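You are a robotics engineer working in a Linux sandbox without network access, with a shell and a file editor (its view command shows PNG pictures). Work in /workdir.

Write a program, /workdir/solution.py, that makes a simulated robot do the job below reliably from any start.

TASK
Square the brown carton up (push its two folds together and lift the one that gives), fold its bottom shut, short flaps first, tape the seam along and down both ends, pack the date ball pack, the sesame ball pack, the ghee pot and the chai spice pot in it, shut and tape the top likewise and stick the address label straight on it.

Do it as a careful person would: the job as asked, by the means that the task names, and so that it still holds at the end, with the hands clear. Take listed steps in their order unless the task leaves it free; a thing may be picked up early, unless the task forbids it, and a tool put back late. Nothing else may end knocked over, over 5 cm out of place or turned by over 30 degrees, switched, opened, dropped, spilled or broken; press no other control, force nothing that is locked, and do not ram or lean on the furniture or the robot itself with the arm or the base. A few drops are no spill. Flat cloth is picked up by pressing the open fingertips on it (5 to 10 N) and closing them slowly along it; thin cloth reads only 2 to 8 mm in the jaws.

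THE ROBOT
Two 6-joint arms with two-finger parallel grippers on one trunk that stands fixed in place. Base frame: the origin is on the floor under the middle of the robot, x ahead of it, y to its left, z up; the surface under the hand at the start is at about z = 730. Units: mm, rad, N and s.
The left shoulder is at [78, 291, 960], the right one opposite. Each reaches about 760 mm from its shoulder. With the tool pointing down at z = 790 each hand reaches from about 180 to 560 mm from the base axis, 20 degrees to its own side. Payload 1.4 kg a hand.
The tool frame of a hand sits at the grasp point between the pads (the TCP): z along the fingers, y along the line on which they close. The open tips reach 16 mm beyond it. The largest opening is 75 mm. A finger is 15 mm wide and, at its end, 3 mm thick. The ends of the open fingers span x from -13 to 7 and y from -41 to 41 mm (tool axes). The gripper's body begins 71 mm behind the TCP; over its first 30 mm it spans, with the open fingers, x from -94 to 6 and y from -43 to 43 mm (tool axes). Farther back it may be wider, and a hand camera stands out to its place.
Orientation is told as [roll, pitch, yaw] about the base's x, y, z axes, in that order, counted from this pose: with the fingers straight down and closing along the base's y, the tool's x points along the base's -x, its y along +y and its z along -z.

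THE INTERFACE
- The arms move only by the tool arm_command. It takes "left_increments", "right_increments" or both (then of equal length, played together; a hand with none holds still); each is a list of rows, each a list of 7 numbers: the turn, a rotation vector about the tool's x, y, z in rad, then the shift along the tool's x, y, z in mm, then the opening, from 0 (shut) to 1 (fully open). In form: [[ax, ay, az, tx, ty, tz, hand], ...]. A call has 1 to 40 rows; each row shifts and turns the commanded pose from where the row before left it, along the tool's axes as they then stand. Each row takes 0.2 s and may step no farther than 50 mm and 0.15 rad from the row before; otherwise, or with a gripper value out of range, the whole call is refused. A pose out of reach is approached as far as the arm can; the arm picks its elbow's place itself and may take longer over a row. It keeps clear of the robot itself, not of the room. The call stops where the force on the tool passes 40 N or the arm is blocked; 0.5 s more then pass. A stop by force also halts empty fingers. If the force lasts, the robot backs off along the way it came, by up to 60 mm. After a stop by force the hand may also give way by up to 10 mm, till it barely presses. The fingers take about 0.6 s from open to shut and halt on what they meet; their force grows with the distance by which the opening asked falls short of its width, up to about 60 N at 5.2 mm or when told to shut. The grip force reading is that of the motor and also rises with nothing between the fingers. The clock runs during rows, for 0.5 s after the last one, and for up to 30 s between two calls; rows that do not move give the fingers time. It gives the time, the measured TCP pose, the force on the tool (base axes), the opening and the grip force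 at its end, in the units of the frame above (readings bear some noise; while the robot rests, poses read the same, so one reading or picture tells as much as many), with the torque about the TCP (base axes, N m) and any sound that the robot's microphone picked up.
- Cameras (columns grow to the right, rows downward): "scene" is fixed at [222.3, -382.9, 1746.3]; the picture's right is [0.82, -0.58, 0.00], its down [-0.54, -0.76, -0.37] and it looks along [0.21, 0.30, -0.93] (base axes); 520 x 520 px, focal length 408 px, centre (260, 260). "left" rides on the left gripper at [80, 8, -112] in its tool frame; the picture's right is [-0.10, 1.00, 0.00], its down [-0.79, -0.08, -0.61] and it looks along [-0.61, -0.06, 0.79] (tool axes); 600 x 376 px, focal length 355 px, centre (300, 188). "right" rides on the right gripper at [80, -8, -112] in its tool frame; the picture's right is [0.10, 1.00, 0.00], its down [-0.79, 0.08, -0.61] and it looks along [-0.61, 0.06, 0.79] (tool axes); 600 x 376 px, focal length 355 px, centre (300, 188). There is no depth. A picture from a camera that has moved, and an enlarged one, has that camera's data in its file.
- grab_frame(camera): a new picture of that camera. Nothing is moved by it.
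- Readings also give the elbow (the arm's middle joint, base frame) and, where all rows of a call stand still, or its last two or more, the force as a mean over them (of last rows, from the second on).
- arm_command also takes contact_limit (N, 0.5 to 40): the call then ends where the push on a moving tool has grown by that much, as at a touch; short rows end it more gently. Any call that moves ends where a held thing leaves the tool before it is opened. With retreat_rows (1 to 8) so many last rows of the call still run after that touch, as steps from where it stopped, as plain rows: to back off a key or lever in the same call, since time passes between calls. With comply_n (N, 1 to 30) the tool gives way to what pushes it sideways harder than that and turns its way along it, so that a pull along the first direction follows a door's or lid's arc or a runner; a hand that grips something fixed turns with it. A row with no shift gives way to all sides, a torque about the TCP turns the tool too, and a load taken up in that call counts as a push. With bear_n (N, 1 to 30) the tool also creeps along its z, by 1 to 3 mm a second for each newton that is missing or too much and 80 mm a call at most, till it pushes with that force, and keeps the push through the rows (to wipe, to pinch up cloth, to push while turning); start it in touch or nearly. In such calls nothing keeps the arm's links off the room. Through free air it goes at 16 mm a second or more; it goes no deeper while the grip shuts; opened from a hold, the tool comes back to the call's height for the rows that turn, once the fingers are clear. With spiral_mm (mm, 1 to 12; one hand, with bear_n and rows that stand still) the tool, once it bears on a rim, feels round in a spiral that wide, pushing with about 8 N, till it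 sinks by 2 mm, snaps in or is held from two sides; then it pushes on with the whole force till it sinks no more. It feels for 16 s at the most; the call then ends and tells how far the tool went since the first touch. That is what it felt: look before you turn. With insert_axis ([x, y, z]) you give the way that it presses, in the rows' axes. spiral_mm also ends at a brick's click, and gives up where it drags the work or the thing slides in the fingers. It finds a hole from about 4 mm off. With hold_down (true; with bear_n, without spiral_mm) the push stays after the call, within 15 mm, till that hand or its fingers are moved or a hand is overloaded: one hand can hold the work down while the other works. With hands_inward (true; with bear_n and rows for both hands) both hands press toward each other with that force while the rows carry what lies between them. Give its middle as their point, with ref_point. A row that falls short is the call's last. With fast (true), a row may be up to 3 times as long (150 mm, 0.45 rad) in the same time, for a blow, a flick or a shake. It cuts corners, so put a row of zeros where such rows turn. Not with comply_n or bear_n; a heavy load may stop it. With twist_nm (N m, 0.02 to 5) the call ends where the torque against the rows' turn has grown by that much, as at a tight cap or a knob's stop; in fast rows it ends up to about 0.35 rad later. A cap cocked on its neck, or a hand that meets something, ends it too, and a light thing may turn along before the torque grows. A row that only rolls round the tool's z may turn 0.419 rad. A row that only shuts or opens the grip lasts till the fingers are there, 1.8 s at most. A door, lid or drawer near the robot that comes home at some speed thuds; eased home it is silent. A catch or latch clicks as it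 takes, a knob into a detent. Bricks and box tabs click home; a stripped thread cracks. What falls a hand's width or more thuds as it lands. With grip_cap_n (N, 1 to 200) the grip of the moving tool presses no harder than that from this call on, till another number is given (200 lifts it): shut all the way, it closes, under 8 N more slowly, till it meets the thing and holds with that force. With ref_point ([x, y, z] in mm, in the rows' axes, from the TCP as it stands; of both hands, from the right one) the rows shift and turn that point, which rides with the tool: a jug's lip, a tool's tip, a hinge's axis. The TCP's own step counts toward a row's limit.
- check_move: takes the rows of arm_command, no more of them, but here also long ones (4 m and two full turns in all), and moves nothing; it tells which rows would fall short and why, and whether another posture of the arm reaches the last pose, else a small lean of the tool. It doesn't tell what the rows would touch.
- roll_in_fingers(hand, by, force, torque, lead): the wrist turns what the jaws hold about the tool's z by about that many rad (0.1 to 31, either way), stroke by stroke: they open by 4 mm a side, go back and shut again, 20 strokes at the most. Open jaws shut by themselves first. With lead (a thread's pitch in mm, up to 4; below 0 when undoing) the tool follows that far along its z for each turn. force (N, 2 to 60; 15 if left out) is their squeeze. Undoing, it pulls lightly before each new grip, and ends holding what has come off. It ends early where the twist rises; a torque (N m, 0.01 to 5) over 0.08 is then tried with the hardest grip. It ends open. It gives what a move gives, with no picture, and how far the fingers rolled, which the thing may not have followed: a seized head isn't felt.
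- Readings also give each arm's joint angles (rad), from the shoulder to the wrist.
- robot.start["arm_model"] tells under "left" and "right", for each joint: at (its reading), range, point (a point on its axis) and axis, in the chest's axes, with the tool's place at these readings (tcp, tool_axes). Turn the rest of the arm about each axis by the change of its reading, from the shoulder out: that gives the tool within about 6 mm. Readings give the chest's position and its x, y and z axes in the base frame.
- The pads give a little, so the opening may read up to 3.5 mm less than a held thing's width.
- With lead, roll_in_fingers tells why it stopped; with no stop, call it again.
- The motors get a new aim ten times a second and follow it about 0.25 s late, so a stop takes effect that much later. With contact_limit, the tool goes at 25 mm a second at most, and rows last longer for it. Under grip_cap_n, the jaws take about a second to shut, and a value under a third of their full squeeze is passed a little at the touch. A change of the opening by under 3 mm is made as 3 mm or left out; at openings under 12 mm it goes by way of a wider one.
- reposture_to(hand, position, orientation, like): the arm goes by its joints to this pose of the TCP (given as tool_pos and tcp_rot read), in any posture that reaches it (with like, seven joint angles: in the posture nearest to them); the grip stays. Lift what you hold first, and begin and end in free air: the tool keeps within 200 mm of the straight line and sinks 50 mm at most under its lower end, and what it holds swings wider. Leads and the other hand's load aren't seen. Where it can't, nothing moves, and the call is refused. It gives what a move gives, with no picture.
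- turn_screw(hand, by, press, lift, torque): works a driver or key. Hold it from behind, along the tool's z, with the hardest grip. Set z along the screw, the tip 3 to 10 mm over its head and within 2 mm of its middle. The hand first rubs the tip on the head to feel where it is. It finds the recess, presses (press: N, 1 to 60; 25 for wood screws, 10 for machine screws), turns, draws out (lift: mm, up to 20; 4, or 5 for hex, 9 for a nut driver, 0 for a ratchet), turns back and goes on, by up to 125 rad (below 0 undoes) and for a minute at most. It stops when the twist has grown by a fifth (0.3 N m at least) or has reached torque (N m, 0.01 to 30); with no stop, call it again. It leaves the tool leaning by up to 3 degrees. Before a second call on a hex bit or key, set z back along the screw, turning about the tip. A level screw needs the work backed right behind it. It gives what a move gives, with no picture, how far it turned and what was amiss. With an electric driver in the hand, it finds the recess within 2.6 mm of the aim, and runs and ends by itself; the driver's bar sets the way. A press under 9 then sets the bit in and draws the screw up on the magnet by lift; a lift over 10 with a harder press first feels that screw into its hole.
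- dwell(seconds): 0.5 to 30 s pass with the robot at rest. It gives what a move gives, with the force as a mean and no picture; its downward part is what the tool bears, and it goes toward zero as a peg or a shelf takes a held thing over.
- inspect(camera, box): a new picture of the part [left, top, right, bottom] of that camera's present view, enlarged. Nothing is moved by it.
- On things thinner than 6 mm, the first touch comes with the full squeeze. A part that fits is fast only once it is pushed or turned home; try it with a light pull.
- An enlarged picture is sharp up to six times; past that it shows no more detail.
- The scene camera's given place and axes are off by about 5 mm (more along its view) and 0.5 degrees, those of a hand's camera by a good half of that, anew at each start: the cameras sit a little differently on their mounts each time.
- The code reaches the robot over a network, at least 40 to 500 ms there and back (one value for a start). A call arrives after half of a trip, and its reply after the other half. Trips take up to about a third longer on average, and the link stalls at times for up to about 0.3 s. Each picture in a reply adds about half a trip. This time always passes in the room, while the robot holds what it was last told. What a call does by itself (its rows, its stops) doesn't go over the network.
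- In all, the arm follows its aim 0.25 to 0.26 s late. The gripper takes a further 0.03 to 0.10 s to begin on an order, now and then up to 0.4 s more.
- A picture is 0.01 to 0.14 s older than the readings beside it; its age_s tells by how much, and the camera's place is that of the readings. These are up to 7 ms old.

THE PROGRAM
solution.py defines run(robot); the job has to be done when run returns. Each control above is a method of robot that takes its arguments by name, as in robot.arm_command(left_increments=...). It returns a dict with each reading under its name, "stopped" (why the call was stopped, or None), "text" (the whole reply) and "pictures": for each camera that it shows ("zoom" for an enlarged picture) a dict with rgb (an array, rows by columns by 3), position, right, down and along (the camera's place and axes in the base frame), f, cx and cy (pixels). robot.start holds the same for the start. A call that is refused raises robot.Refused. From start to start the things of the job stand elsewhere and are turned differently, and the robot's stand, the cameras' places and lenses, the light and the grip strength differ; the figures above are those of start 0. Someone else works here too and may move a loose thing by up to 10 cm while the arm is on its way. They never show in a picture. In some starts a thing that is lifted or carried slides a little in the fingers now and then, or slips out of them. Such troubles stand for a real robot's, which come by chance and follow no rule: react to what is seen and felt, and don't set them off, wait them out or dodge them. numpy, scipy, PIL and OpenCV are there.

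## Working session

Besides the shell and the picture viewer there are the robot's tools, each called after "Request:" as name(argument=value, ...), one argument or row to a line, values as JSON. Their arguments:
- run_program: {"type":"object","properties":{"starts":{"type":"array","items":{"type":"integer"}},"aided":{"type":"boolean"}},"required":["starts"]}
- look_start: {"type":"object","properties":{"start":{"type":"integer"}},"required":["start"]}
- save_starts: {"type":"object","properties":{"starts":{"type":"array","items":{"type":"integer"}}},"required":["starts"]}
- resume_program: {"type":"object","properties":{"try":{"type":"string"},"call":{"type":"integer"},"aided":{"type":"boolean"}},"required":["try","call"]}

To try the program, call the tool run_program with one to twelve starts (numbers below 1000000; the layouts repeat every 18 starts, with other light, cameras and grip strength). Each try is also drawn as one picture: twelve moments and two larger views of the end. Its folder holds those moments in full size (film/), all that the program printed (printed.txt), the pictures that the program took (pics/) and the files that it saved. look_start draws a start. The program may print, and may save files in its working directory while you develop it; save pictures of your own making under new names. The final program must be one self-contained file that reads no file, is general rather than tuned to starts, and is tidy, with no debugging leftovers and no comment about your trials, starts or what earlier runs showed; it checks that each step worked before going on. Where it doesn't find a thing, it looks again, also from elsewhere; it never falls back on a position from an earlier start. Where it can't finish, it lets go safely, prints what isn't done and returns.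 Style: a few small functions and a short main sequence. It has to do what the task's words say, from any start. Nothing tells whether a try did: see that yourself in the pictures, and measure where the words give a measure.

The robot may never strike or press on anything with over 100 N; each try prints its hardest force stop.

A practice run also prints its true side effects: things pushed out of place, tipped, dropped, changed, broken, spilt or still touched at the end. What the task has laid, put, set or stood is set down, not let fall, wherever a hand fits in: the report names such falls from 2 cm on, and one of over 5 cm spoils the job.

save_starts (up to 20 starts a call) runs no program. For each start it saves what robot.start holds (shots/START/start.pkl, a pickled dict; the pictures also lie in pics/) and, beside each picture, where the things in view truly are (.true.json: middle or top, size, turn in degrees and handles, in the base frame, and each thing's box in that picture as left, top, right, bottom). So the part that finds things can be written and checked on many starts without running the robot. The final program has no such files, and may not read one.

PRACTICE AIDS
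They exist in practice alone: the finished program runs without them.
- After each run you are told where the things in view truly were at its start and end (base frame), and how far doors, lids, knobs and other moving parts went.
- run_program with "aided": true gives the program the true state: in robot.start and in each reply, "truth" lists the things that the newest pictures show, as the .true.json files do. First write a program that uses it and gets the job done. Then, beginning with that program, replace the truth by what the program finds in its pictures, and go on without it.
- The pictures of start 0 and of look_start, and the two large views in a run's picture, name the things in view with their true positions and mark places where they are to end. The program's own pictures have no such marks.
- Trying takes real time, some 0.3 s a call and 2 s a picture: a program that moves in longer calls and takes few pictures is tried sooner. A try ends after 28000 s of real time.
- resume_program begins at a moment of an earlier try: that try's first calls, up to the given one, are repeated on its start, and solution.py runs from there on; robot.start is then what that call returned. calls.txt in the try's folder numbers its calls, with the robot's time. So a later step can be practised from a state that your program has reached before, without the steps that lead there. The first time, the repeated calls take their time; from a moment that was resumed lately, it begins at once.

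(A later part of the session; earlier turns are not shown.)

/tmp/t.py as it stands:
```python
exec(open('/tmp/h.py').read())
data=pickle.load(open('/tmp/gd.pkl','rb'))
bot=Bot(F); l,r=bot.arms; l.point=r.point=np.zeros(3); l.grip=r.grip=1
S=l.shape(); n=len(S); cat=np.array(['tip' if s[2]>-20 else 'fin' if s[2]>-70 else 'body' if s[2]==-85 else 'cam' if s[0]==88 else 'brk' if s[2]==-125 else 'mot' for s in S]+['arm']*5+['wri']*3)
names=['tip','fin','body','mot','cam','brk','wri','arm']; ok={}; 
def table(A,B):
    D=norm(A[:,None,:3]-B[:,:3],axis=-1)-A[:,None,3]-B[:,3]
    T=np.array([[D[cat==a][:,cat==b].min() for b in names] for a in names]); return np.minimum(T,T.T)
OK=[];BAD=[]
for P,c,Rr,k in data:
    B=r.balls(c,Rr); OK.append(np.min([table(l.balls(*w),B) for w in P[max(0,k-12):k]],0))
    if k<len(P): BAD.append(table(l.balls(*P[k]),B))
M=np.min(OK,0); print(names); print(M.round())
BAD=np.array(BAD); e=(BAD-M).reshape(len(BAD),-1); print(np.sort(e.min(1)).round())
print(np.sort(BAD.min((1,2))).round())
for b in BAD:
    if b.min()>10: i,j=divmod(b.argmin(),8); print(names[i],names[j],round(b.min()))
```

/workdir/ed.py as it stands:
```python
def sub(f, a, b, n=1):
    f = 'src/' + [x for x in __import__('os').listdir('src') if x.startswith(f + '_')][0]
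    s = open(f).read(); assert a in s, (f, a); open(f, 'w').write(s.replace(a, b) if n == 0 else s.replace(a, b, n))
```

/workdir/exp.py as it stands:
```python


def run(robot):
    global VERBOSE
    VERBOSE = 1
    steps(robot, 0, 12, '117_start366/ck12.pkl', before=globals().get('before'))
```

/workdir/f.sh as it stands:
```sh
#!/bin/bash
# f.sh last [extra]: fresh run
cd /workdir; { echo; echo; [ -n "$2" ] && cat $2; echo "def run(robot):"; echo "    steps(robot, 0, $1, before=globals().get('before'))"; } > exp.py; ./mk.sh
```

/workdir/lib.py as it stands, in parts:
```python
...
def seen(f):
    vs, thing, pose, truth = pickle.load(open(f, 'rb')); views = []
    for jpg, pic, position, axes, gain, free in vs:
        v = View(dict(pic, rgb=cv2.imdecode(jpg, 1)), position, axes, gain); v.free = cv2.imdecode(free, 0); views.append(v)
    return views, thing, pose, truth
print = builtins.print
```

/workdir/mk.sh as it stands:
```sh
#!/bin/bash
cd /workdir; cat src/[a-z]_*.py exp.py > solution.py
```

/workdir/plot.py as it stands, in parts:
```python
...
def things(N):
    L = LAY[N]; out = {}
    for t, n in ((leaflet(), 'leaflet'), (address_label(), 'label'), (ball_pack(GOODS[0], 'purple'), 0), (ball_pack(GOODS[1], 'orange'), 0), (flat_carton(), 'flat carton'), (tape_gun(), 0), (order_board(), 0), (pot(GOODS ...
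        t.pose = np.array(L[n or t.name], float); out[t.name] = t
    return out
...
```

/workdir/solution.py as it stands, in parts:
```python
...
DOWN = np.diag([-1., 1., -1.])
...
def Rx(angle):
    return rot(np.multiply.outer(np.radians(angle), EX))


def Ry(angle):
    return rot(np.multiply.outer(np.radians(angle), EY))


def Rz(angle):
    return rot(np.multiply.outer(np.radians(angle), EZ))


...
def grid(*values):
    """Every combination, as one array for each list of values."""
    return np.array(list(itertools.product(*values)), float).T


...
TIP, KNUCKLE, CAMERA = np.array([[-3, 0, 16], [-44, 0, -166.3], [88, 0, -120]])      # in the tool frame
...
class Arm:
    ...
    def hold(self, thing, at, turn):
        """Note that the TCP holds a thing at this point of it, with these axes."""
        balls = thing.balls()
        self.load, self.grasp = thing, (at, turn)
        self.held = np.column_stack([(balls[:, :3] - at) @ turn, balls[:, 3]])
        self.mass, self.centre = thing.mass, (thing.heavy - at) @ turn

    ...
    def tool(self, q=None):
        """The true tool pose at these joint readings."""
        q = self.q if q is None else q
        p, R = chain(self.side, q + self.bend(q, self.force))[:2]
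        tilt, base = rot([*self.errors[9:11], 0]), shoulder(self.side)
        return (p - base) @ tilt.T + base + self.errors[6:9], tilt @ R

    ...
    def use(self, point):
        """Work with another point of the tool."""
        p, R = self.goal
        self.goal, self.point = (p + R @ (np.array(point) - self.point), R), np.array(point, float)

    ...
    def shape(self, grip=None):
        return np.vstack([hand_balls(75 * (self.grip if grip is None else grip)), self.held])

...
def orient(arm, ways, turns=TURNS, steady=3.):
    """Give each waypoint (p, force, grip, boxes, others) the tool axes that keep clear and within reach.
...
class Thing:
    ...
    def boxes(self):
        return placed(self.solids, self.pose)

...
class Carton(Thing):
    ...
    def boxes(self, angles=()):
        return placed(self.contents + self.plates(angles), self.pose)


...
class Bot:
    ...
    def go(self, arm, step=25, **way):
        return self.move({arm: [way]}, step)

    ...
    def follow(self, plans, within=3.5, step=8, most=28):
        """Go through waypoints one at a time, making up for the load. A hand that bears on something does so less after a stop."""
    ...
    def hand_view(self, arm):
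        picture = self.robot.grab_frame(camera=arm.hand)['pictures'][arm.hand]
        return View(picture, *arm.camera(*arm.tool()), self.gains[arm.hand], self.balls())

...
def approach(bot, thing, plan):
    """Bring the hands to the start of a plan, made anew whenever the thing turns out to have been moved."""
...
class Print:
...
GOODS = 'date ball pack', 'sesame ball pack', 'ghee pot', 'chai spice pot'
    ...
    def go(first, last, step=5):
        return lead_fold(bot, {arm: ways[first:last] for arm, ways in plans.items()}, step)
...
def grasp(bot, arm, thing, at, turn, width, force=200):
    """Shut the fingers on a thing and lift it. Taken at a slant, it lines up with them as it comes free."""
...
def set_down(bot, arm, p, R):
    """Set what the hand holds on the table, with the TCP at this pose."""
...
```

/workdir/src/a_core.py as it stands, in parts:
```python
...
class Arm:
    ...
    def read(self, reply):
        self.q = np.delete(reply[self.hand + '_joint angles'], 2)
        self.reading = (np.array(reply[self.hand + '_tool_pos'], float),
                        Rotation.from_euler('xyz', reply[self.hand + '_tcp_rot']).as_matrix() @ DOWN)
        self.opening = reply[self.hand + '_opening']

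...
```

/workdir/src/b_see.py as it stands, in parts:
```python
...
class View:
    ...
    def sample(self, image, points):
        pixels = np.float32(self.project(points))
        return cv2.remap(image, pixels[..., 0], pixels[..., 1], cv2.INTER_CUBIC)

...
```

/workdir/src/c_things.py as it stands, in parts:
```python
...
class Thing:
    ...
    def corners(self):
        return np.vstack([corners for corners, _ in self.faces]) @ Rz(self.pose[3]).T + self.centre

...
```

```bash
cd /workdir && d=$(ls -d runs/117_start365*); grep -n "tape g\|#\|FAILED" $d/log.txt | head -30; cat lib.py; cat t.py; sed -n 1,80p src/a_core.py
```

```text
14:  see 78 tape g sure 1.1 [ 508 -593  759   55] moved [ 88 -43   0  55]
18:#0 find the things @0 t217 cpu 36 m 0.05r[ 311 -159  999] s 999 g 22 
20:#1 make room beside the carton @82 t217 cpu 0 m 9.00 s 999 g 999 
26:#2 square the carton up @83 t350 cpu 24 m 0.11 s 7 g 56 
28:  see 145 tape g sure 2.3 [ 486 -575  759    9] moved [-22  18   0 -46]
29:  see 150 tape g sure 0.9 [ 484 -568  759    2] moved [-2  6  0 -7] NOT FOUND
30:  see 152 tape g sure 1.1 [ 490 -580  759   20] moved [ 4 -4  0 12]
31:  see 157 tape g sure 1.4 [ 483 -572  759    6] moved [ -8   8   0 -15]
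32:  see 162 tape g sure 0.9 [ 486 -568  759    2] moved [ 2  4  0 -4] NOT FOUND
33:  see 164 tape g sure 1.1 [ 508 -593  759   55] moved [ 25 -22   0  50]
34:  FAILED #3 @164 the tape gun does not stay in its place ['turn_gun:1621', 'move_gun:1592', 'pick_gun:1584', 'approach:967']
37:Trouble while trying to lay the tape gun ready: the tape gun does not stay in its place
38:  see 174 tape g sure 2.3 [ 488 -572  759    8] moved [-20  22   0 -47]
39:  see 179 tape g sure 0.9 [ 484 -566  759    2] moved [-4  5  0 -6] NOT FOUND
40:  see 181 tape g sure 1.1 [ 508 -593  759   55] moved [ 20 -22   0  47]
41:  see 186 tape g sure 2.2 [ 485 -573  759    6] moved [-22  20   0 -49]
42:  see 191 tape g sure 0.9 [ 486 -568  759    2] moved [ 1  6  0 -3] NOT FOUND
43:  see 193 tape g sure 1.2 [ 486 -570  759    4] moved [ 1  4  0 -2]
44:  FAILED #3 @193 the tape gun does not stay in its place ['turn_gun:1621', 'move_gun:1592', 'pick_gun:1584', 'approach:967']
47:Trouble while trying to lay the tape gun ready: the tape gun does not stay in its place
48:  see 203 tape g sure 0.8 [ 484 -567  759    3] moved [-2  2  0 -1] NOT FOUND
49:  see 205 tape g sure 1.1 [ 490 -579  759   19] moved [  4 -10   0  16]
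50:  see 210 tape g sure 1.3 [ 486 -569  759    4] moved [ -5  10   0 -15]
51:  see 215 tape g sure 1.0 [ 486 -568  759    2] moved [ 1  2  0 -2] NOT FOUND
52:  see 217 tape g sure 1.1 [ 490 -579  759   19] moved [  5 -10   0  15]
53:  see 222 tape g sure 1.4 [ 484 -570  759    4] moved [ -6  10   0 -15]
54:  FAILED #3 @222 the tape gun does not stay in its place ['turn_gun:1621', 'move_gun:1592', 'pick_gun:1584', 'approach:967']
58:Trouble while trying to lay the tape gun ready: the tape gun does not stay in its place
59:  see 232 tape g sure 0.8 [ 484 -567  759    3] moved [ 0  2  0 -2] NOT FOUND
60:  see 234 tape g sure 1.1 [ 490 -579  759   20] moved [  6 -10   0  15]
import os, glob, pickle, sys
os.environ['OMP_NUM_THREADS'] = '1'
src = ''.join(open(f).read() for f in sorted(glob.glob('/workdir/src/[a-z]_*.py')))
exec(compile(src, '/workdir/solution.py', 'exec'), globals())
DRY = True; register()
class _R:
    start = {}; Refused = KeyError
def ck(run, k):
    d = os.path.basename(sorted(glob.glob(f'/workdir/runs/{run}*'))[0]); return restore(_R(), f'{d}/ck{k}.pkl')[0]
def seen(f):
    vs, thing, pose, truth = pickle.load(open(f, 'rb')); views = []
    for jpg, pic, position, axes, gain, free in vs:
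        v = View(dict(pic, rgb=cv2.imdecode(jpg, 1)), position, axes, gain); v.free = cv2.imdecode(free, 0); views.append(v)
    return views, thing, pose, truth
print = builtins.print
from lib import *
import glob, sys, multiprocessing as mp
def one(f):
    views,thing,pose,truth=seen(f)
    if thing.name!='tape gun': return
    thing.pose=pose+[6,-5,0,4]; p,score,sure=fit(views,thing,60,30)
    t=[t for t in truth or [] if 'gun' in t['name']]
    return f[5:], len(views), round(float(sure),2), p.round(1).tolist(), (np.r_[t[0]['centre'][:2],t[0]['yaw']]-p[[0,1,3]]).round(0).tolist() if t else None
fs=[]
for l in sorted(glob.glob('runs/117_*/log.txt')+glob.glob('runs/109_start27*/log.txt')):
    fs+=[l[:-7]+f'see{m}.pkl' for m in re.findall(r'see (\d+) tape g',open(l).read())][:8]
with mp.Pool(os.cpu_count()) as P: r=[x for x in P.map(one,fs) if x]
pickle.dump(r,open(sys.argv[1],'wb'))
"""Square up, tape, pack, seal and label a carton with two arms. Units: mm, N, degrees unless noted."""
import contextlib
import functools
import itertools
import re

import cv2
import numpy as np
from scipy.optimize import least_squares
from scipy.sparse.csgraph import dijkstra
from scipy.spatial import KDTree
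from scipy.spatial.distance import cdist
from scipy.spatial.transform import Rotation


class Failed(Exception):
    """A step did not work out."""


class HeldUp(Failed):
    """A hand did not get where it was to go."""


# ---------------------------------------------------------------- geometry

EX, EY, EZ = np.eye(3)
DOWN = np.diag([-1., 1., -1.])
norm = np.linalg.norm


def dot(a, b):
    return (a * b).sum(-1)


def unit(v):
    return v / norm(v, axis=-1, keepdims=True)


def rot(vector):
    return Rotation.from_rotvec(vector).as_matrix()


def rotvec(R):
    return Rotation.from_matrix(R).as_rotvec()


def Rx(angle):
    return rot(np.multiply.outer(np.radians(angle), EX))


def Ry(angle):
    return rot(np.multiply.outer(np.radians(angle), EY))


def Rz(angle):
    return rot(np.multiply.outer(np.radians(angle), EZ))


def arc(angle, a, b):
    """The direction that lies `angle` from a toward b."""
    return np.cos(np.radians(angle)) * a + np.sin(np.radians(angle)) * b


def heading(v):
    return np.degrees(np.arctan2(v[1], v[0]))


def frame(x, z):
    return np.column_stack([x, np.cross(z, x), z])


def grid(*values):
    """Every combination, as one array for each list of values."""
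    return np.array(list(itertools.product(*values)), float).T


def box(centre, size, R=np.eye(3)):
    return np.array(centre, float), np.array(size, float) / 2, R
```

```bash
cd /workdir && cat > t2.py <<'E'
from lib import *
for l in sorted(glob.glob('runs/117_*/log.txt')+glob.glob('runs/109_*/log.txt')+glob.glob('runs/103_*/log.txt')+glob.glob('runs/102_*/log.txt')):
    ms=re.findall(r'see (\d+) tape g sure (\S+)',open(l).read())
    out=[]
    for m,s in ms:
        try: views,thing,pose,truth=seen(l[:-7]+f'see{m}.pkl')
        except Exception as e: continue
        if len(views)>1: continue
        thing.pose=pose; v=views[0]
        out.append((m,s,np.round(pose).astype(int).tolist(),round(float(v.sample(v.free,thing.corners()[None]).mean()),2)))
    print(l[5:20],out[:4])
E
python3 t2.py; sed -i 's/fit(views,thing,60,30)/fit.__wrapped__(views,thing,60,30)/; s/\[:8\]/[:(14 if "365" in l else 3)]/' t.py; (python3 t.py new.pkl > t_new.out 2>&1; cp src/b_see.py /tmp/b_new.py; sed 's#/workdir/src/\[a-z\]_\*.py#/workdir/old/src5/[a-z]_*.py#' lib.py > lib_old.py; sed 's/from lib import/from lib_old import/' t.py > t_old.py; python3 t_old.py old.pkl > t_old.out 2>&1) > /dev/null 2>&1 &
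```

```text
102_start203/lo [('75', '2.9', [486, -562, 759, 1], 1.0)]
102_start234/lo [('76', '3.0', [426, -590, 759, -3], 1.0)]
102_start236/lo [('77', '3.3', [394, -549, 759, 1], 1.0)]
102_start240/lo [('76', '2.8', [372, -524, 759, 5], 1.0)]
102_start241/lo [('75', '3.8', [442, -502, 759, -10], 0.85)]
102_start243/lo [('75', '3.0', [419, -580, 759, -3], 1.0)]
102_start248/lo [('74', '2.9', [526, -467, 759, -4], 1.0)]
102_start250/lo [('75', '2.4', [437, -667, 759, -1], 1.0)]
102_start251/lo [('76', '2.5', [450, -627, 759, 15], 0.65)]
103_start245/lo [('75', '2.5', [410, -498, 759, 9], 1.0)]
103_start250/lo [('75', '2.4', [436, -667, 759, -1], 1.0)]
103_start251/lo [('76', '2.5', [450, -627, 759, 15], 0.65)]
103_start253/lo [('74', '3.3', [326, -614, 759, 11], 0.88)]
103_start254/lo [('76', '3.3', [388, -552, 759, 1], 0.96)]
103_start255/lo [('76', '3.1', [365, -548, 759, -16], 1.0), ('174', '3.2', [368, -546, 759, -18], 1.0), ('178', '3.1', [367, -548, 759, -16], 1.0)]
103_start257/lo [('78', '3.3', [482, -570, 759, 1], 0.96)]
103_start258/lo [('74', '3.2', [374, -520, 759, 5], 1.0)]
103_start260/lo [('76', '2.9', [386, -496, 759, -1], 1.0)]
109_start271/lo [('75', '2.9', [332, -618, 759, 12], 0.81)]
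109_start273/lo [('76', '2.3', [366, -557, 759, -17], 1.0)]
109_start275/lo [('75', '2.8', [480, -568, 759, 1], 1.0)]
109_start277/lo [('74', '3.0', [435, -496, 759, -11], 1.0)]
109_start278/lo [('74', '3.1', [393, -491, 759, -1], 1.0)]
109_start280/lo [('74', '2.1', [440, -500, 759, 0], 1.0)]
109_start282/lo [('76', '2.3', [526, -546, 759, -6], 1.0)]
109_start283/lo [('74', '3.2', [442, -496, 759, -4], 1.0)]
109_start285/lo [('75', '2.6', [500, -449, 759, -9], 1.0)]
109_start286/lo [('75', '2.7', [430, -668, 759, -1], 1.0)]
109_start287/lo [('77', '2.9', [442, -630, 759, 15], 1.0)]
117_start360/lo [('77', '2.5', [431, -594, 759, -3], 1.0)]
117_start361/lo [('78', '2.8', [330, -604, 759, 11], 1.0)]
117_start362/lo [('75', '3.7', [392, -556, 759, 1], 0.88)]
117_start363/lo [('76', '2.7', [362, -554, 759, -17], 1.0)]
117_start364/lo [('76', '2.8', [454, -494, 759, 13], 1.0)]
117_start365/lo [('78', '1.1', [508, -593, 759, 55], 0.46), ('152', '1.1', [490, -580, 759, 20], 0.44), ('164', '1.1', [508, -593, 759, 55], 0.46), ('181', '1.1', [508, -593, 759, 55], 0.46)]
117_start366/lo [('82', '3.2', [367, -527, 759, 8], 0.81), ('196', '1.7', [361, -597, 759, 20], 0.49)]
117_start369/lo [('75', '2.3', [416, -582, 759, -3], 1.0)]
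117_start371/lo [('76', '2.5', [408, -498, 759, 9], 1.0)]
117_start374/lo [('78', '2.1', [526, -462, 759, -5], 1.0)]
117_start376/lo [('75', '2.4', [438, -664, 759, -1], 1.0)]
117_start377/lo [('75', '2.5', [438, -634, 759, 15], 0.67)]
```

```bash
cd /workdir && sed -n 80,376p src/a_core.py
```

```text
def camera_axes(picture):
    return np.column_stack([picture['right'], picture['down'], picture['along']])


def gaps(balls, boxes, others=()):
    """Distance of each ball (x, y, z, radius) from the nearest box or other ball."""
    points = balls[..., :3].reshape(-1, 3).T.astype(np.float32)
    best = np.full(points.shape[1], 500, np.float32)
    for centre, half, R in boxes:
        out = abs(np.float32(R.T) @ points - np.float32(centre @ R)[:, None]) - np.float32(half)[:, None]
        best = np.minimum(best, np.sqrt((np.maximum(out, 0) ** 2).sum(0)) + np.minimum(out.max(0), 0))
    others = np.reshape(others, (-1, 4))
    for radius in np.unique(others[:, 3]):
        near = KDTree(others[others[:, 3] == radius, :3]).query(points.T, distance_upper_bound=radius + 110)[0]
        best = np.minimum(best, near - radius)
    return best.reshape(balls.shape[:-1]) - balls[..., 3]


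# ---------------------------------------------------------------- arm model (joint angles in rad)

Q_LOW = np.array([-2.583, -1.535, .42, -1.535, .2, -2.059])
Q_HIGH = np.array([3.019, 2.059, 2.85, 1.535, 2.94, 2.059])
STIFFNESS = np.array([80, 80, 80, 10, 10, 10.])          # N m / rad of the joint servos
FRICTION = np.array([.4, .6, .6, .08, .05, .04])         # N m
FLEX = np.radians([.04, .04, .02, .4, .7, .7])           # per N m, unseen by the encoders
BACKLASH = np.radians([0, 0, 0, .15, .15, 0])
MOST_TRIM = np.array([3, 4, 3, 1.2, 1.2, .6]) / STIFFNESS
TIP, KNUCKLE, CAMERA = np.array([[-3, 0, 16], [-44, 0, -166.3], [88, 0, -120]])      # in the tool frame


def shoulder(side):
    return np.array([60, 300 * side, 960.])


def chain(side, q):
    """Tool position and axes, and each joint's point and axis."""
    q0, q1, q2, q3, q4, q5 = np.degrees(np.moveaxis(q, -1, 0))[..., None]
    out = arc(-side * q0, EX, EY)
    across, up = np.cross(EZ, out), EZ + 0 * out
    fore, hand, swing = q1 + q2 - 90, q1 + q2 + q3 - 90, side * (q4 - 90)
    base = shoulder(side) + 0 * out
    elbow = base + 20 * out + 264 * arc(q1, up, out)
    wrist = elbow + 245 * arc(fore, out, -up) + 60 * arc(fore, up, out)
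    ahead, above = arc(hand, out, -up), arc(hand, up, out)
    knuckle = wrist + 74 * ahead
    z = arc(swing, ahead, across)
    y = arc(-side * q5, arc(swing, across, -ahead), above)
    x = np.cross(y, z)
    return (knuckle + 166.3 * z + 44 * x, np.stack([x, y, z], -1),
            np.stack([base, base + 20 * out, elbow, wrist, knuckle, knuckle], -2),
            np.stack([-side * up, across, across, across, side * above, -side * z], -2))


def solve(side, p, R):
    """Joint angles for tool poses."""
    x, z = R[..., 0], R[..., 2]
    knuckle = p + R @ KNUCKLE - shoulder(side)
    out = unit(knuckle * [1, 1, 0])
    pitch = np.arctan2(-z[..., 2], dot(z, out))
    r, h = dot(knuckle, out) - 20 - 74 * np.cos(pitch), knuckle[..., 2] + 74 * np.sin(pitch)
    span = np.hypot(r, h)
    q1 = np.arctan2(r, h) - np.arccos(np.clip((264 ** 2 + span ** 2 - 245 ** 2 - 60 ** 2) / (528 * span), -1, 1))
    fore = np.arctan2(264 * np.cos(q1) - h, r - 264 * np.sin(q1)) + np.arctan2(60, 245)
    level = -arc(np.degrees(pitch)[..., None], EZ, out)
    return np.stack([-side * np.arctan2(out[..., 1], out[..., 0]), q1, fore - q1 + np.pi / 2, pitch - fore,
                     np.pi / 2 + side * np.arcsin(np.clip(dot(z, np.cross(EZ, out)), -1, 1)),
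                     -side * np.arctan2(dot(np.cross(level, x), z), dot(level, x))], -1)


def torques(links, force, at):
    """Joint torques of a force that acts at a point of the tool."""
    p, R, points, axes = links
    return dot(np.cross((p + R @ at)[..., None, :] - points, np.asarray(force)[..., None, :]), axes) / 1000


def own_weight(links):
    _, R, points, axes = links
    middles = [*np.moveaxis(points[..., 1:, :] + points[..., [2, 3, 4, 5, 5], :], -2, 0) / 2]
    middles[4] = middles[4] + 80 * R[..., 2]
    return sum(dot(np.cross(c[..., None, :] - points, -9.81e-3 * mass * EZ), axes) * (np.arange(6) <= k + 1)
               for k, (mass, c) in enumerate(zip((1.2, 1., .45, .4, .7), middles)))


def hand_balls(opening):
    """The gripper and its camera as balls in the tool frame."""
    finger = ((14, 2, -11), (6, 3, -19), (-4, 4, -28), (-16, 5, -39), (-30, 7, -52), (-46, 9, -72), (-60, 11, -94))
    return np.array([(x, s * (opening / 2 + r), z, r) for z, r, back in finger for s in (1, -1)
                     for x in np.linspace(5 - r, back + r, 2 - back // 36)]
                    + [(x, y, -85, 17) for x in (-80, -56, -32, -8) for y in (-29, 0, 29)]
                    + [(-44, 0, -120, 36), (-44, 0, -150, 36), (*CAMERA, 22)]
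                    + [(x, 0, -125, 9) for x in (5, 25, 45, 62)], float)


def link_balls(side, q):
    _, _, points, axes = chain(side, q)
    shares = ((1, .25), (1, .6), (2, 0), (2, .25), (2, .5), (2, .75), (3, 0), (3, .5), (4, 0))
    motor = .1 * points[..., 3, :] + .9 * points[..., 4, :] + 66 * side * axes[..., 4, :]
    centres = np.stack([(1 - k) * points[..., i, :] + k * points[..., i + 1, :] for i, k in shares] + [motor], -2)
    return np.concatenate([centres, np.full(centres.shape[:-1] + (1,), 44.)], -1)


class Arm:
    """One arm. `goal` is the true pose wanted of its working `point`, which is to push with `force`."""

    def __init__(self, hand, reply):
        self.hand, self.side = hand, 1 if hand == 'left' else -1
        self.errors = np.zeros(17)                       # joint offsets, base shift and tilt, camera shift and turn
        self.point, self.grip = TIP, 1.
        self.empty()
        self.read(reply)
        self.restart()
        (p, R), picture = self.reading, reply['pictures'][hand]
        self.mount = (picture['position'] - p) @ R, R.T @ camera_axes(picture)

    def read(self, reply):
        self.q = np.delete(reply[self.hand + '_joint angles'], 2)
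        self.reading = (np.array(reply[self.hand + '_tool_pos'], float),
                        Rotation.from_euler('xyz', reply[self.hand + '_tcp_rot']).as_matrix() @ DOWN)
        self.opening = reply[self.hand + '_opening']

    def restart(self):
        """Go on from where the arm stands, as the robot does after a stop."""
        self.command, self.force, self.trim = self.reading, np.zeros(3), np.zeros(6)
        self.goal = self.pose()

    def hold(self, thing, at, turn):
        """Note that the TCP holds a thing at this point of it, with these axes."""
        balls = thing.balls()
        self.load, self.grasp = thing, (at, turn)
        self.held = np.column_stack([(balls[:, :3] - at) @ turn, balls[:, 3]])
        self.mass, self.centre = thing.mass, (thing.heavy - at) @ turn

    def empty(self):
        self.load, self.held, self.mass, self.centre = None, np.zeros((0, 4)), 0, np.zeros(3)

    def strain(self, links, force):
        return torques(links, -9.81 * self.mass * EZ, self.centre) - torques(links, force, self.point)

    def bend(self, q, force):
        links = chain(self.side, q)
        load = own_weight(links) + self.strain(links, force)
        return self.errors[:6] + FLEX * load + BACKLASH * np.tanh(load / .1)

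    def tool(self, q=None):
        """The true tool pose at these joint readings."""
        q = self.q if q is None else q
        p, R = chain(self.side, q + self.bend(q, self.force))[:2]
        tilt, base = rot([*self.errors[9:11], 0]), shoulder(self.side)
        return (p - base) @ tilt.T + base + self.errors[6:9], tilt @ R

    def camera(self, tcp, R):
        return tcp + R @ (self.mount[0] + self.errors[11:14]), R @ rot(self.errors[14:]) @ self.mount[1]

    def pose(self):
        p, R = self.tool()
        return p + R @ self.point, R

    def correct(self, bear=np.zeros(3)):
        """Trim the command by what the point misses of its goal, except the way it bears on something."""
        miss = self.goal[0] - self.pose()[0]
        rest = (miss @ bear) * bear
        trim = self.trim + .7 * (self.motors(self.goal[0] - rest, self.goal[1], self.force)[0] - self.q)
        self.trim = trim / max(1, abs(trim / MOST_TRIM).max())
        return norm(miss - rest)

    def use(self, point):
        """Work with another point of the tool."""
        p, R = self.goal
        self.goal, self.point = (p + R @ (np.array(point) - self.point), R), np.array(point, float)

    def motors(self, p, R, force):
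        """Joint readings at a true pose of the working point, and the command that holds it there."""
        tilt, base = rot([*self.errors[9:11], 0]), shoulder(self.side)
        q = solve(self.side, (p - R @ self.point - base - self.errors[6:9]) @ tilt + base, tilt.T @ R)
        seen = q - self.bend(q, force)
        return seen, seen - self.strain(chain(self.side, q), force) / STIFFNESS

    def aim(self, p, R, force):
        command = self.motors(p, R, force)[1] + self.trim
        return chain(self.side, np.clip(command, Q_LOW + .004, Q_HIGH - .004))[:2]

    def effort(self, *ways):
        """The servos' torques beyond the load, and those of a newton along each of these ways; in units of joint friction."""
        links = chain(self.side, self.q)
        torque = STIFFNESS * (solve(self.side, *self.command) - self.q) + self.strain(links, np.zeros(3))
        return np.column_stack([torque, *(torques(links, way, self.point) for way in ways)]) / FRICTION[:, None]

    def felt(self):
        """The force that the working point exerts."""
        effort = self.effort(EX, EY, EZ)
        return np.linalg.lstsq(effort[:, 1:], effort[:, 0], rcond=None)[0]

    def margin(self, p, R, force=np.zeros(3)):
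        """How far (rad) poses are from the arm's limits."""
        both = np.stack(self.motors(p, R, force))
        off_shoulder = [norm((p + R @ (part - self.point) - shoulder(self.side))[..., :2], axis=-1) / 200 - .6 for part in (KNUCKLE, CAMERA)]
        stretch = 1.1 * (both[..., 2].min(0) - .24) ** 2 - .035
        return np.min([np.minimum(both - Q_LOW, Q_HIGH - both).min((0, -1)), *off_shoulder, stretch], 0)

    def shape(self, grip=None):
        return np.vstack([hand_balls(75 * (self.grip if grip is None else grip)), self.held])

    def balls(self, p, R, grip=None):
        """The arm with its load, at poses of the working point."""
        shape, tcp = self.shape(grip), p - R @ self.point
        hand = tcp[..., None, :] + shape[:, :3] @ np.swapaxes(R, -1, -2)
        hand = np.concatenate([hand, np.broadcast_to(shape[:, 3:], hand.shape[:-1] + (1,))], -1)
        return np.concatenate([hand, link_balls(self.side, solve(self.side, tcp, R))], -2)

    def room(self, p, R, force, grip=None):
        """The arm where it is, and where its command lies as it pushes; the robot guards the latter."""
        tcp, turn = chain(self.side, solve(self.side, p - R @ self.point, R) - np.subtract(*self.motors(p, R, force)))[:2]
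        return np.concatenate([self.balls(p, R, grip), self.balls(tcp + turn @ self.point, turn, grip)], -2)

    def slack(self, R, p, boxes, force=np.zeros(3), others=(), grip=None, **_):
        """Clearance beyond a safety distance that shrinks to a touch at the working point."""
        reach = norm(self.shape(grip)[:, :3] - self.point, axis=1)
        wanted = np.append(np.clip(.2 * reach - 9, -9, 10), [15] * 10)
        slack = (gaps(self.balls(p, R, grip), boxes) - wanted).min(-1)
        return np.minimum(slack, gaps(self.room(p, R, force, grip), (), others).min(-1) - 22) if len(others) else slack


# ---------------------------------------------------------------- planning

TURNS = np.array([Rz(way) @ Ry(-tilt) @ Rz(yaw - way) @ DOWN for tilt in range(0, 78, 7) for yaw in range(-180, 180, 15)
                  for way in np.linspace(0, 360, int(tilt * .55) + 1, endpoint=False)])


def risk(margin, slack):
    return 1000 * np.maximum(.02 - margin, 0) + 80 * np.maximum(.12 - margin, 0) + 3 * np.maximum(.3 - margin, 0) \
        + np.maximum(-slack, 0) + np.maximum(10 - slack, 0) / 10


def apart(A, B):
    """Angles (rad) between all rotations of two sets."""
    return np.arccos(np.clip((np.float32(A.reshape(-1, 9) @ B.reshape(-1, 9).T) - 1) / 2, -1, 1))


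def orient(arm, ways, turns=TURNS, steady=3.):
    """Give each waypoint (p, force, grip, boxes, others) the tool axes that keep clear and within reach.

    A waypoint may bring its own `turns`, with a `p` and a `cost` for each, and the `axes` in which the tool
    is to stay steady. Returns the cost of the choice."""
    total, layers = None, []
    for way in ways:
        Rs, force = way.get('turns', turns), way.get('force', np.zeros(3))
        ps = np.broadcast_to(way['p'], (len(Rs), 3))
        margin, cost = arm.margin(ps, Rs, force), np.broadcast_to(way.get('cost', 0), len(Rs))
        fit = np.argsort(-margin)[:max(20, (margin > .03).sum())]
        ps, Rs = ps[fit], Rs[fit]
        cost = cost[fit] + risk(margin[fit], arm.slack(**dict(way, p=ps, R=Rs)))
        cost = cost + norm(np.subtract(*arm.motors(ps, Rs, force)), axis=-1) * 3
        best = np.argsort(cost)[:900]
        ps, Rs, cost, links = ps[best], Rs[best], cost[best], None
        local = way.get('axes', np.eye(3)).T @ Rs
        if layers:
            turn = apart(local, before)
            swerve = cdist(ps - way['p'].reshape(-1, 3).mean(0), layers[-1][0] - middle) / 100
            steps = total + steady * (turn + 4 * turn ** 2 + swerve + 4 * swerve ** 2)
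            links, cost = steps.argmin(1), cost + steps.min(1)
        total, middle, before = cost, way['p'].reshape(-1, 3).mean(0), local
        layers.append((ps, Rs, links))
    i = total.argmin()
    for way, (ps, Rs, links) in zip(ways[::-1], layers[::-1]):
        way['p'], way['R'], i = ps[i], Rs[i], None if links is None else links[i]
    return total.min()


def route(arm, p, R, boxes, others):
    """Waypoints to a pose, straight in joint space between detours that keep clear of everything."""
    poses = [arm.goal, (p, R)]
    for at, turn in poses[:2]:
        back, home = -turn[:, 2], unit((shoulder(arm.side) - at) * [1, 1, 0])
        poses += [(at + d * v, turn) for d in (40, 90, 160) for v in (EZ, back, EZ + home, back + EZ)]
    poses += [(shoulder(arm.side) + Rz(way) @ [r, 0, z], Rz(way) @ Ry(-tilt) @ Rz(roll) @ DOWN)
              for way in range(-60, 61, 20) for r, z, tilt in ((330, 0, 20), (420, 130, 55)) for roll in (-70, 0, 70)]
    at, turn = map(np.array, zip(*poses))
    nodes = solve(arm.side, at - turn @ arm.point, turn)[(arm.margin(at, turn) > .03) | (np.arange(len(at)) < 2)]
    length = norm((nodes[:, None] - nodes) * [500, 400, 300, 250, 200, 130], axis=-1)
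    cost, legs = length + 40, {}
    for _ in range(250):
        before, path = dijkstra(cost, indices=0, return_predecessors=True)[1], [1]
        while path[0]:
            path.insert(0, before[path[0]])
        unknown = [leg for leg in zip(path, path[1:]) if leg not in legs]
        for i, j in unknown:
            tcp, turn = chain(arm.side, np.linspace(nodes[i], nodes[j], int(length[i, j] / 14) + 2)[1:])[:2]
            at = tcp + turn @ arm.point
            balls = arm.balls(at, turn)
            gap = np.minimum(gaps(balls, boxes).min(-1), gaps(balls, (), others).min(-1))
            cost[i, j] += (np.maximum(28 - gap, 0) ** 2 / 6 + 300 * np.maximum(5 - gap, 0)
                           + 3000 * np.maximum(-arm.margin(at, turn), 0)).sum()
            legs[i, j] = [dict(p=a, R=b) for a, b in zip(at[::-3], turn[::-3])][::-1]
        if not unknown:
            break
    return [way for leg in zip(path, path[1:]) for way in legs[leg]]
```

```bash
cd /workdir && grep -n "def withdraw" -A32 src/*.py | cut -d- -f3- ; d=$(ls -d runs/117_start366*); grep -n "#11" -A40 $d/log.txt | cut -c1-190 | head -70
```

```text
src/g_fold.py:33:def withdraw(bot):
    """Take the hands off whatever they touch, put back what they hold, and park."""
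    for arm in bot.arms:
        arm.goal = arm.pose()
    back_off(bot, *bot.arms, by=40)
    for arm in sorted(bot.arms, key=lambda arm: arm.mass):
        if arm.load:
            set_down(bot, arm, *arm.taken)
        bot.park(arm)


def crease_ways(bot, pusher, holder):
    for arm in bot.arms:
        arm.use(TIP)
    tilt, yaw = grid(range(0, 43, 3), range(-180, 180, 15))
    pin = [dict(p=bot.carton.at(50 * holder.side, -79, 0) + h * EZ, force=-f * EZ, bear=EZ * (f > 0), grip=.7, boxes=bot.boxes(),
                turns=Rz(yaw) @ Ry(-tilt) @ DOWN, cost=tilt / 12) for h, f in ((45, 0), (5, 0), (0, 8), (0, 18))]
    orient(holder, pin, steady=50)
    pin[-1] = bearable(holder, pin[-1])
    others = holder.room(pin[-1]['p'], pin[-1]['R'], pin[-1]['force'], .7)
    push = [dict(flap_way(bot, SHORT, pusher.side, a, 55, min(2.3 * i, 4.5), 20, 4 if i else 25), others=others)
            for i, a in enumerate((0, 0, 12, 24, 36, 48, 60, 72))]
    orient(pusher, push)
    return {holder: pin, pusher: push}


def crease_short_flap(bot, side):
    """Bend a short flap in while the other hand pins the lying carton square. Between the long flaps it then keeps it so."""
    if bot.tries:
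        lay_ready(bot)
    carton, (pusher, holder) = bot.carton, bot.arms[::side]
    pin, push = approach(bot, carton, lambda: crease_ways(bot, pusher, holder)).values()
    angle = max(range(84, 95, 2), key=lambda angle: fit(bot.views, carton.like(angle=angle), 8, 2)[1])
91:#11 turn the carton over @559 t1279 cpu 21 m 0.11 s 5 g 36 
92-  see 590 carton sure 2.6 [ 434 -220  782  122] moved [ 1 -1  0  0]
93-  see 597 carton sure 1.6 [ 433 -219  782  121] moved [ 0  1  0 -1]
94-  T 597  c[ 436 -218  783] d[ 0 -3  1] r[0 0 1] w87.4 up[1 0 ? ?] dn[90 92 90 90]
95-  see 609 carton sure 2.9 [ 339 -128  782  130] moved [ 2 -2  0  1]
96-  T 609  c[ 343 -128  782] d[-2 -3  0] r[0 0 1] w87.4 up[1 ? ? 0] dn[? ? ? ?]
97-  see 614 date b sure 2.2 [452 228 761 -12] moved [0 0 0 0] true-seen [3 1 0] -0
98-  grip 619 41.4 tilt 39 az -12 yaw -12 e [-1.4 -0.1 -2.3]
99-  !! 635 stopped in row 2 (left hand): the arm was blocked (hand on something outside); the commanded pose is now the measured one
100-  FAILED #12 @640 a hand is held up ['pack:1832', 'follow:815']
101-    640  l [ 378.1 -220.1  868. ] e [ 20.4 -25.2  45.6] [-7.6 -5.8  0.1] F [-2.9  1.5 -8.1] o 41.1
102-    640  r [ -32.  -527.   969.4] e [-0.2  0.2 -0.6] [-0.2 -0.1  0.2] F [0.  0.1 0.5] o 0.0
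103-  T 641 f640 c[ 265 -260  782] d[-54 141   0] r[  0   0 -23] w87.4 up[1 0 1 2] dn[90 92 ? 90]
104-Trouble while trying to pack the date ball pack: a hand is held up
105-  !! 646 stopped in row 5 (left hand): the arm was blocked; the commanded pose is now the measured one
106-  !! 650 stopped in row 11 (left hand): the held thing left the tool; the commanded pose is now the measured one
107-Trouble while trying to pack the date ball pack: the date ball pack has slipped from the fingers
108-  see 657 carton sure 2.5 [ 262 -260  782  107] moved [ -76 -131    0  -23]
109-  T 657  c[ 266 -259  782] d[ 0 -3  0] r[0 0 1] w87.4 up[? 0 1 ?] dn[? 92 90 ?]
110-  see 664 carton sure 1.8 [ 260 -258  782  107] moved [-2  2  0  0]
111-  T 664  c[ 267 -258  783] d[-3 -6  1] r[0 0 0] w87.4 up[1 0 ? ?] dn[90 92 90 90]
112-  see 676 carton sure 2.8 [ 340 -126  782  131] moved [-2  0  0  2]
113-  T 676  c[ 344 -127  782] d[-2 -3  0] r[0 0 2] w87.4 up[1 ? ? 1] dn[? ? ? ?]
114-  see 683 carton sure 1.9 [ 340 -128  782  131] moved [ 0 -1  0  0]
115-  T 683  c[ 344 -128  783] d[-3 -2  1] r[0 0 1] w87.4 up[1 0 ? ?] dn[90 92 90 90]
116-  see 696 carton sure 2.9 [ 341 -136  782  124] moved [ 2 -4  0  1]
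117-  T 696  c[ 344 -135  782] d[-1 -3  0] r[-1  0  1] w87.4 up[1 ? ? 1] dn[? ? ? ?]
118-  see 701 date b sure 0.7 [ 578  126  761 -102] moved [117 -98   0 -88] true-seen [ 61  43 -12] 3 NOT FOUND
119-  see 703 date b sure 0.9 [ 580  142  761 -105] moved [119 -82   0 -91] true-seen [ 59  27 -12] 6 NOT FOUND
120-  see 704 date b sure 3.0 [630 147 761  -9] moved [168 -77   0   5] true-seen [  9  22 -12] 0
121-  see 709 date b sure 1.8 [629 147 761 -11] moved [-1  0  0 -1] true-seen [ 10  22 -12] 2
122-  grip 718 0.0 tilt 39 az -11 yaw -11 e [11.4 -2.9 13.3]
123-  FAILED #12 @720 the date ball pack is not in the fingers ['pack:1830', 'grasp:1554']
124-    720  l [679.8 124.6 784.7] e [ 10.7 -14.9  13.2] [-2.2 -3.2 -1.6] F [ 1.   0.6 -6.1] o 66.7
125-    720  r [ -32.2 -531.7  968.9] e [-0.4 -4.6 -1.1] [-0.3 -0.3 -0. ] F [-0.2  0.3  0.4] o 0.0
126-  T 721 f720 c[ 344 -135  783] d[ 0 -3  1] r[-1  0  1] w87.4 up[1 ? ? 1] dn[90 92 ? 90]
127-Trouble while trying to pack the date ball pack: the date ball pack is not in the fingers
128-  see 726 carton sure 2.9 [ 341 -136  782  124] moved [0 0 0 0]
129-  T 726  c[ 344 -135  782] d[-1 -3  0] r[-1  0  1] w87.4 up[1 ? ? 1] dn[? ? ? ?]
130-  see 731 date b sure 1.8 [639 147 761  -7] moved [10  0  0  4] true-seen [ 11  22 -12] 0
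131-  see 736 date b sure 2.0 [640 147 761  -8] moved [ 1  0  0 -1] true-seen [ 10  22 -12] 1
```

```bash
cd /workdir && python3 - <<'E'
from ed import sub
sub('e', """    if sure > 1:
        shape.pose, bot.things[name] = pose, shape
    return sure > 1
""", """    shown = bot.views[0].sample(bot.views[0].free, shape.corners(pose)[None]).mean()
    if sure <= 1 or shape.mass and not arms and shown < .6:
        return False
    shape.pose, bot.things[name] = pose, shape
    return True
""")
sub('c', """    def corners(self):
        return np.vstack([corners for corners, _ in self.faces]) @ Rz(self.pose[3]).T + self.centre
""", """    def corners(self, pose=None):
        pose = self.pose if pose is None else pose
        return np.vstack([corners for corners, _ in self.faces]) @ Rz(pose[3]).T + pose[:3]
""")
E
cat > x_slide.py <<'E'
def note(bot, tag, thing, hold):
    left = bot.left; v = bot.hand_view(left); tcp, R = left.tool(); axes = R @ hold[1].T; centre = tcp - axes @ hold[0]
    t = [t for t in bot.robot.truth or [] if t['name'] == thing.name]
    pickle.dump((cv2.imencode('.jpg', v.picture['rgb'], [1, 97])[1], {k: v.picture[k] for k in ('f', 'cx', 'cy')}, v.position, v.axes, v.gain, cv2.imencode('.png', v.free)[1], thing, centre, axes, hold, t, tag), open(f'hold{bot.robot.n}.pkl', 'wb'))
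    print('H', bot.robot.n, tag, thing.name[:4], f'o {left.opening:.1f}', np.round((t[0]['centre'] - centre) @ axes).astype(int) if t else None, t[0]['tilt'] if t else None)


def cycle(bot, name, depth, force):
    left, thing, chosen = bot.left, bot.things[name], {}
    length, width, height = thing.size
    round_ = length == width
    left.use(np.zeros(3))

    def plan():
        plans = []
        for tilt in ((0, 15, 30, 42) if round_ else (32, 39, 46)):
            turn = Ry(-tilt) @ DOWN
            at = np.array([0 if round_ else length / 2 - 14, 0, height / 2 - depth]) - turn @ TIP * [not round_, 0, 1]
            way, lean, skew = grid(range(0, 360, 15), [0], [0]) if round_ else grid((0, 180), range(-24, 25, 8), range(-16, 17, 8))
            axes = thing.axes @ Rz(way)
            take = [dict(p=thing.centre + axes @ at + h * (axes @ Rx(lean))[..., 2], turns=axes @ Rx(lean) @ Rz(skew) @ turn,
                         cost=abs(lean) / 8 + abs(skew) / 4, grip=(width + 20) / 75, boxes=bot.boxes(thing.name, 'board')) for h in (60, 0)]
            plans.append((orient(left, take, steady=50) + abs(tilt - 39) / 10, take, (at, turn)))
            for way in take:
                way['grip'] = min(way['grip'] + .45 * abs(way['R'][2, 1]) + .08 * bot.tries, 1)
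        _, take, chosen['hold'] = min(plans, key=lambda p: p[0])
        return {left: take}
    bot.follow({left: approach(bot, thing, plan)[left][1:]}, 1.5, 12)
    grasp(bot, left, thing, *chosen['hold'], width, force)
    note(bot, f'd{depth} f{force} lift', thing, chosen['hold'])
    p, R = left.goal
    bot.go(left, 25, p=p + [-60, -120, 40])
    bot.go(left, 25, p=p)
    bot.follow({left: [{}, {}, {}]})
    note(bot, f'd{depth} f{force} later', thing, chosen['hold'])
    set_down(bot, left, *left.taken)


def before(bot):
    global STEPS, MOST_TRIES
    MOST_TRIES = 3
    STEPS = STEPS[:1] + tuple((f'cycle {k}', lambda bot, k=k: cycle(bot, GOODS[k % 2], (19, 27, 27, 19)[k % 4], 18)) for k in range(10))
E
sed -i 's/steps(robot, 0, $1, before/steps(robot, 0, $1, pics=globals().get("PICS", True), before/' f.sh; sed -i 's/"PICS"/'"'PICS'"'/' f.sh; echo "PICS = False" >> x_slide.py; ./f.sh 30 x_slide.py; tail -3 solution.py; python3 -c "import ast;ast.parse(open('solution.py').read())"
```

```text
PICS = False
def run(robot):
    steps(robot, 0, 30, pics=globals().get('PICS', True), before=globals().get('before'))
```

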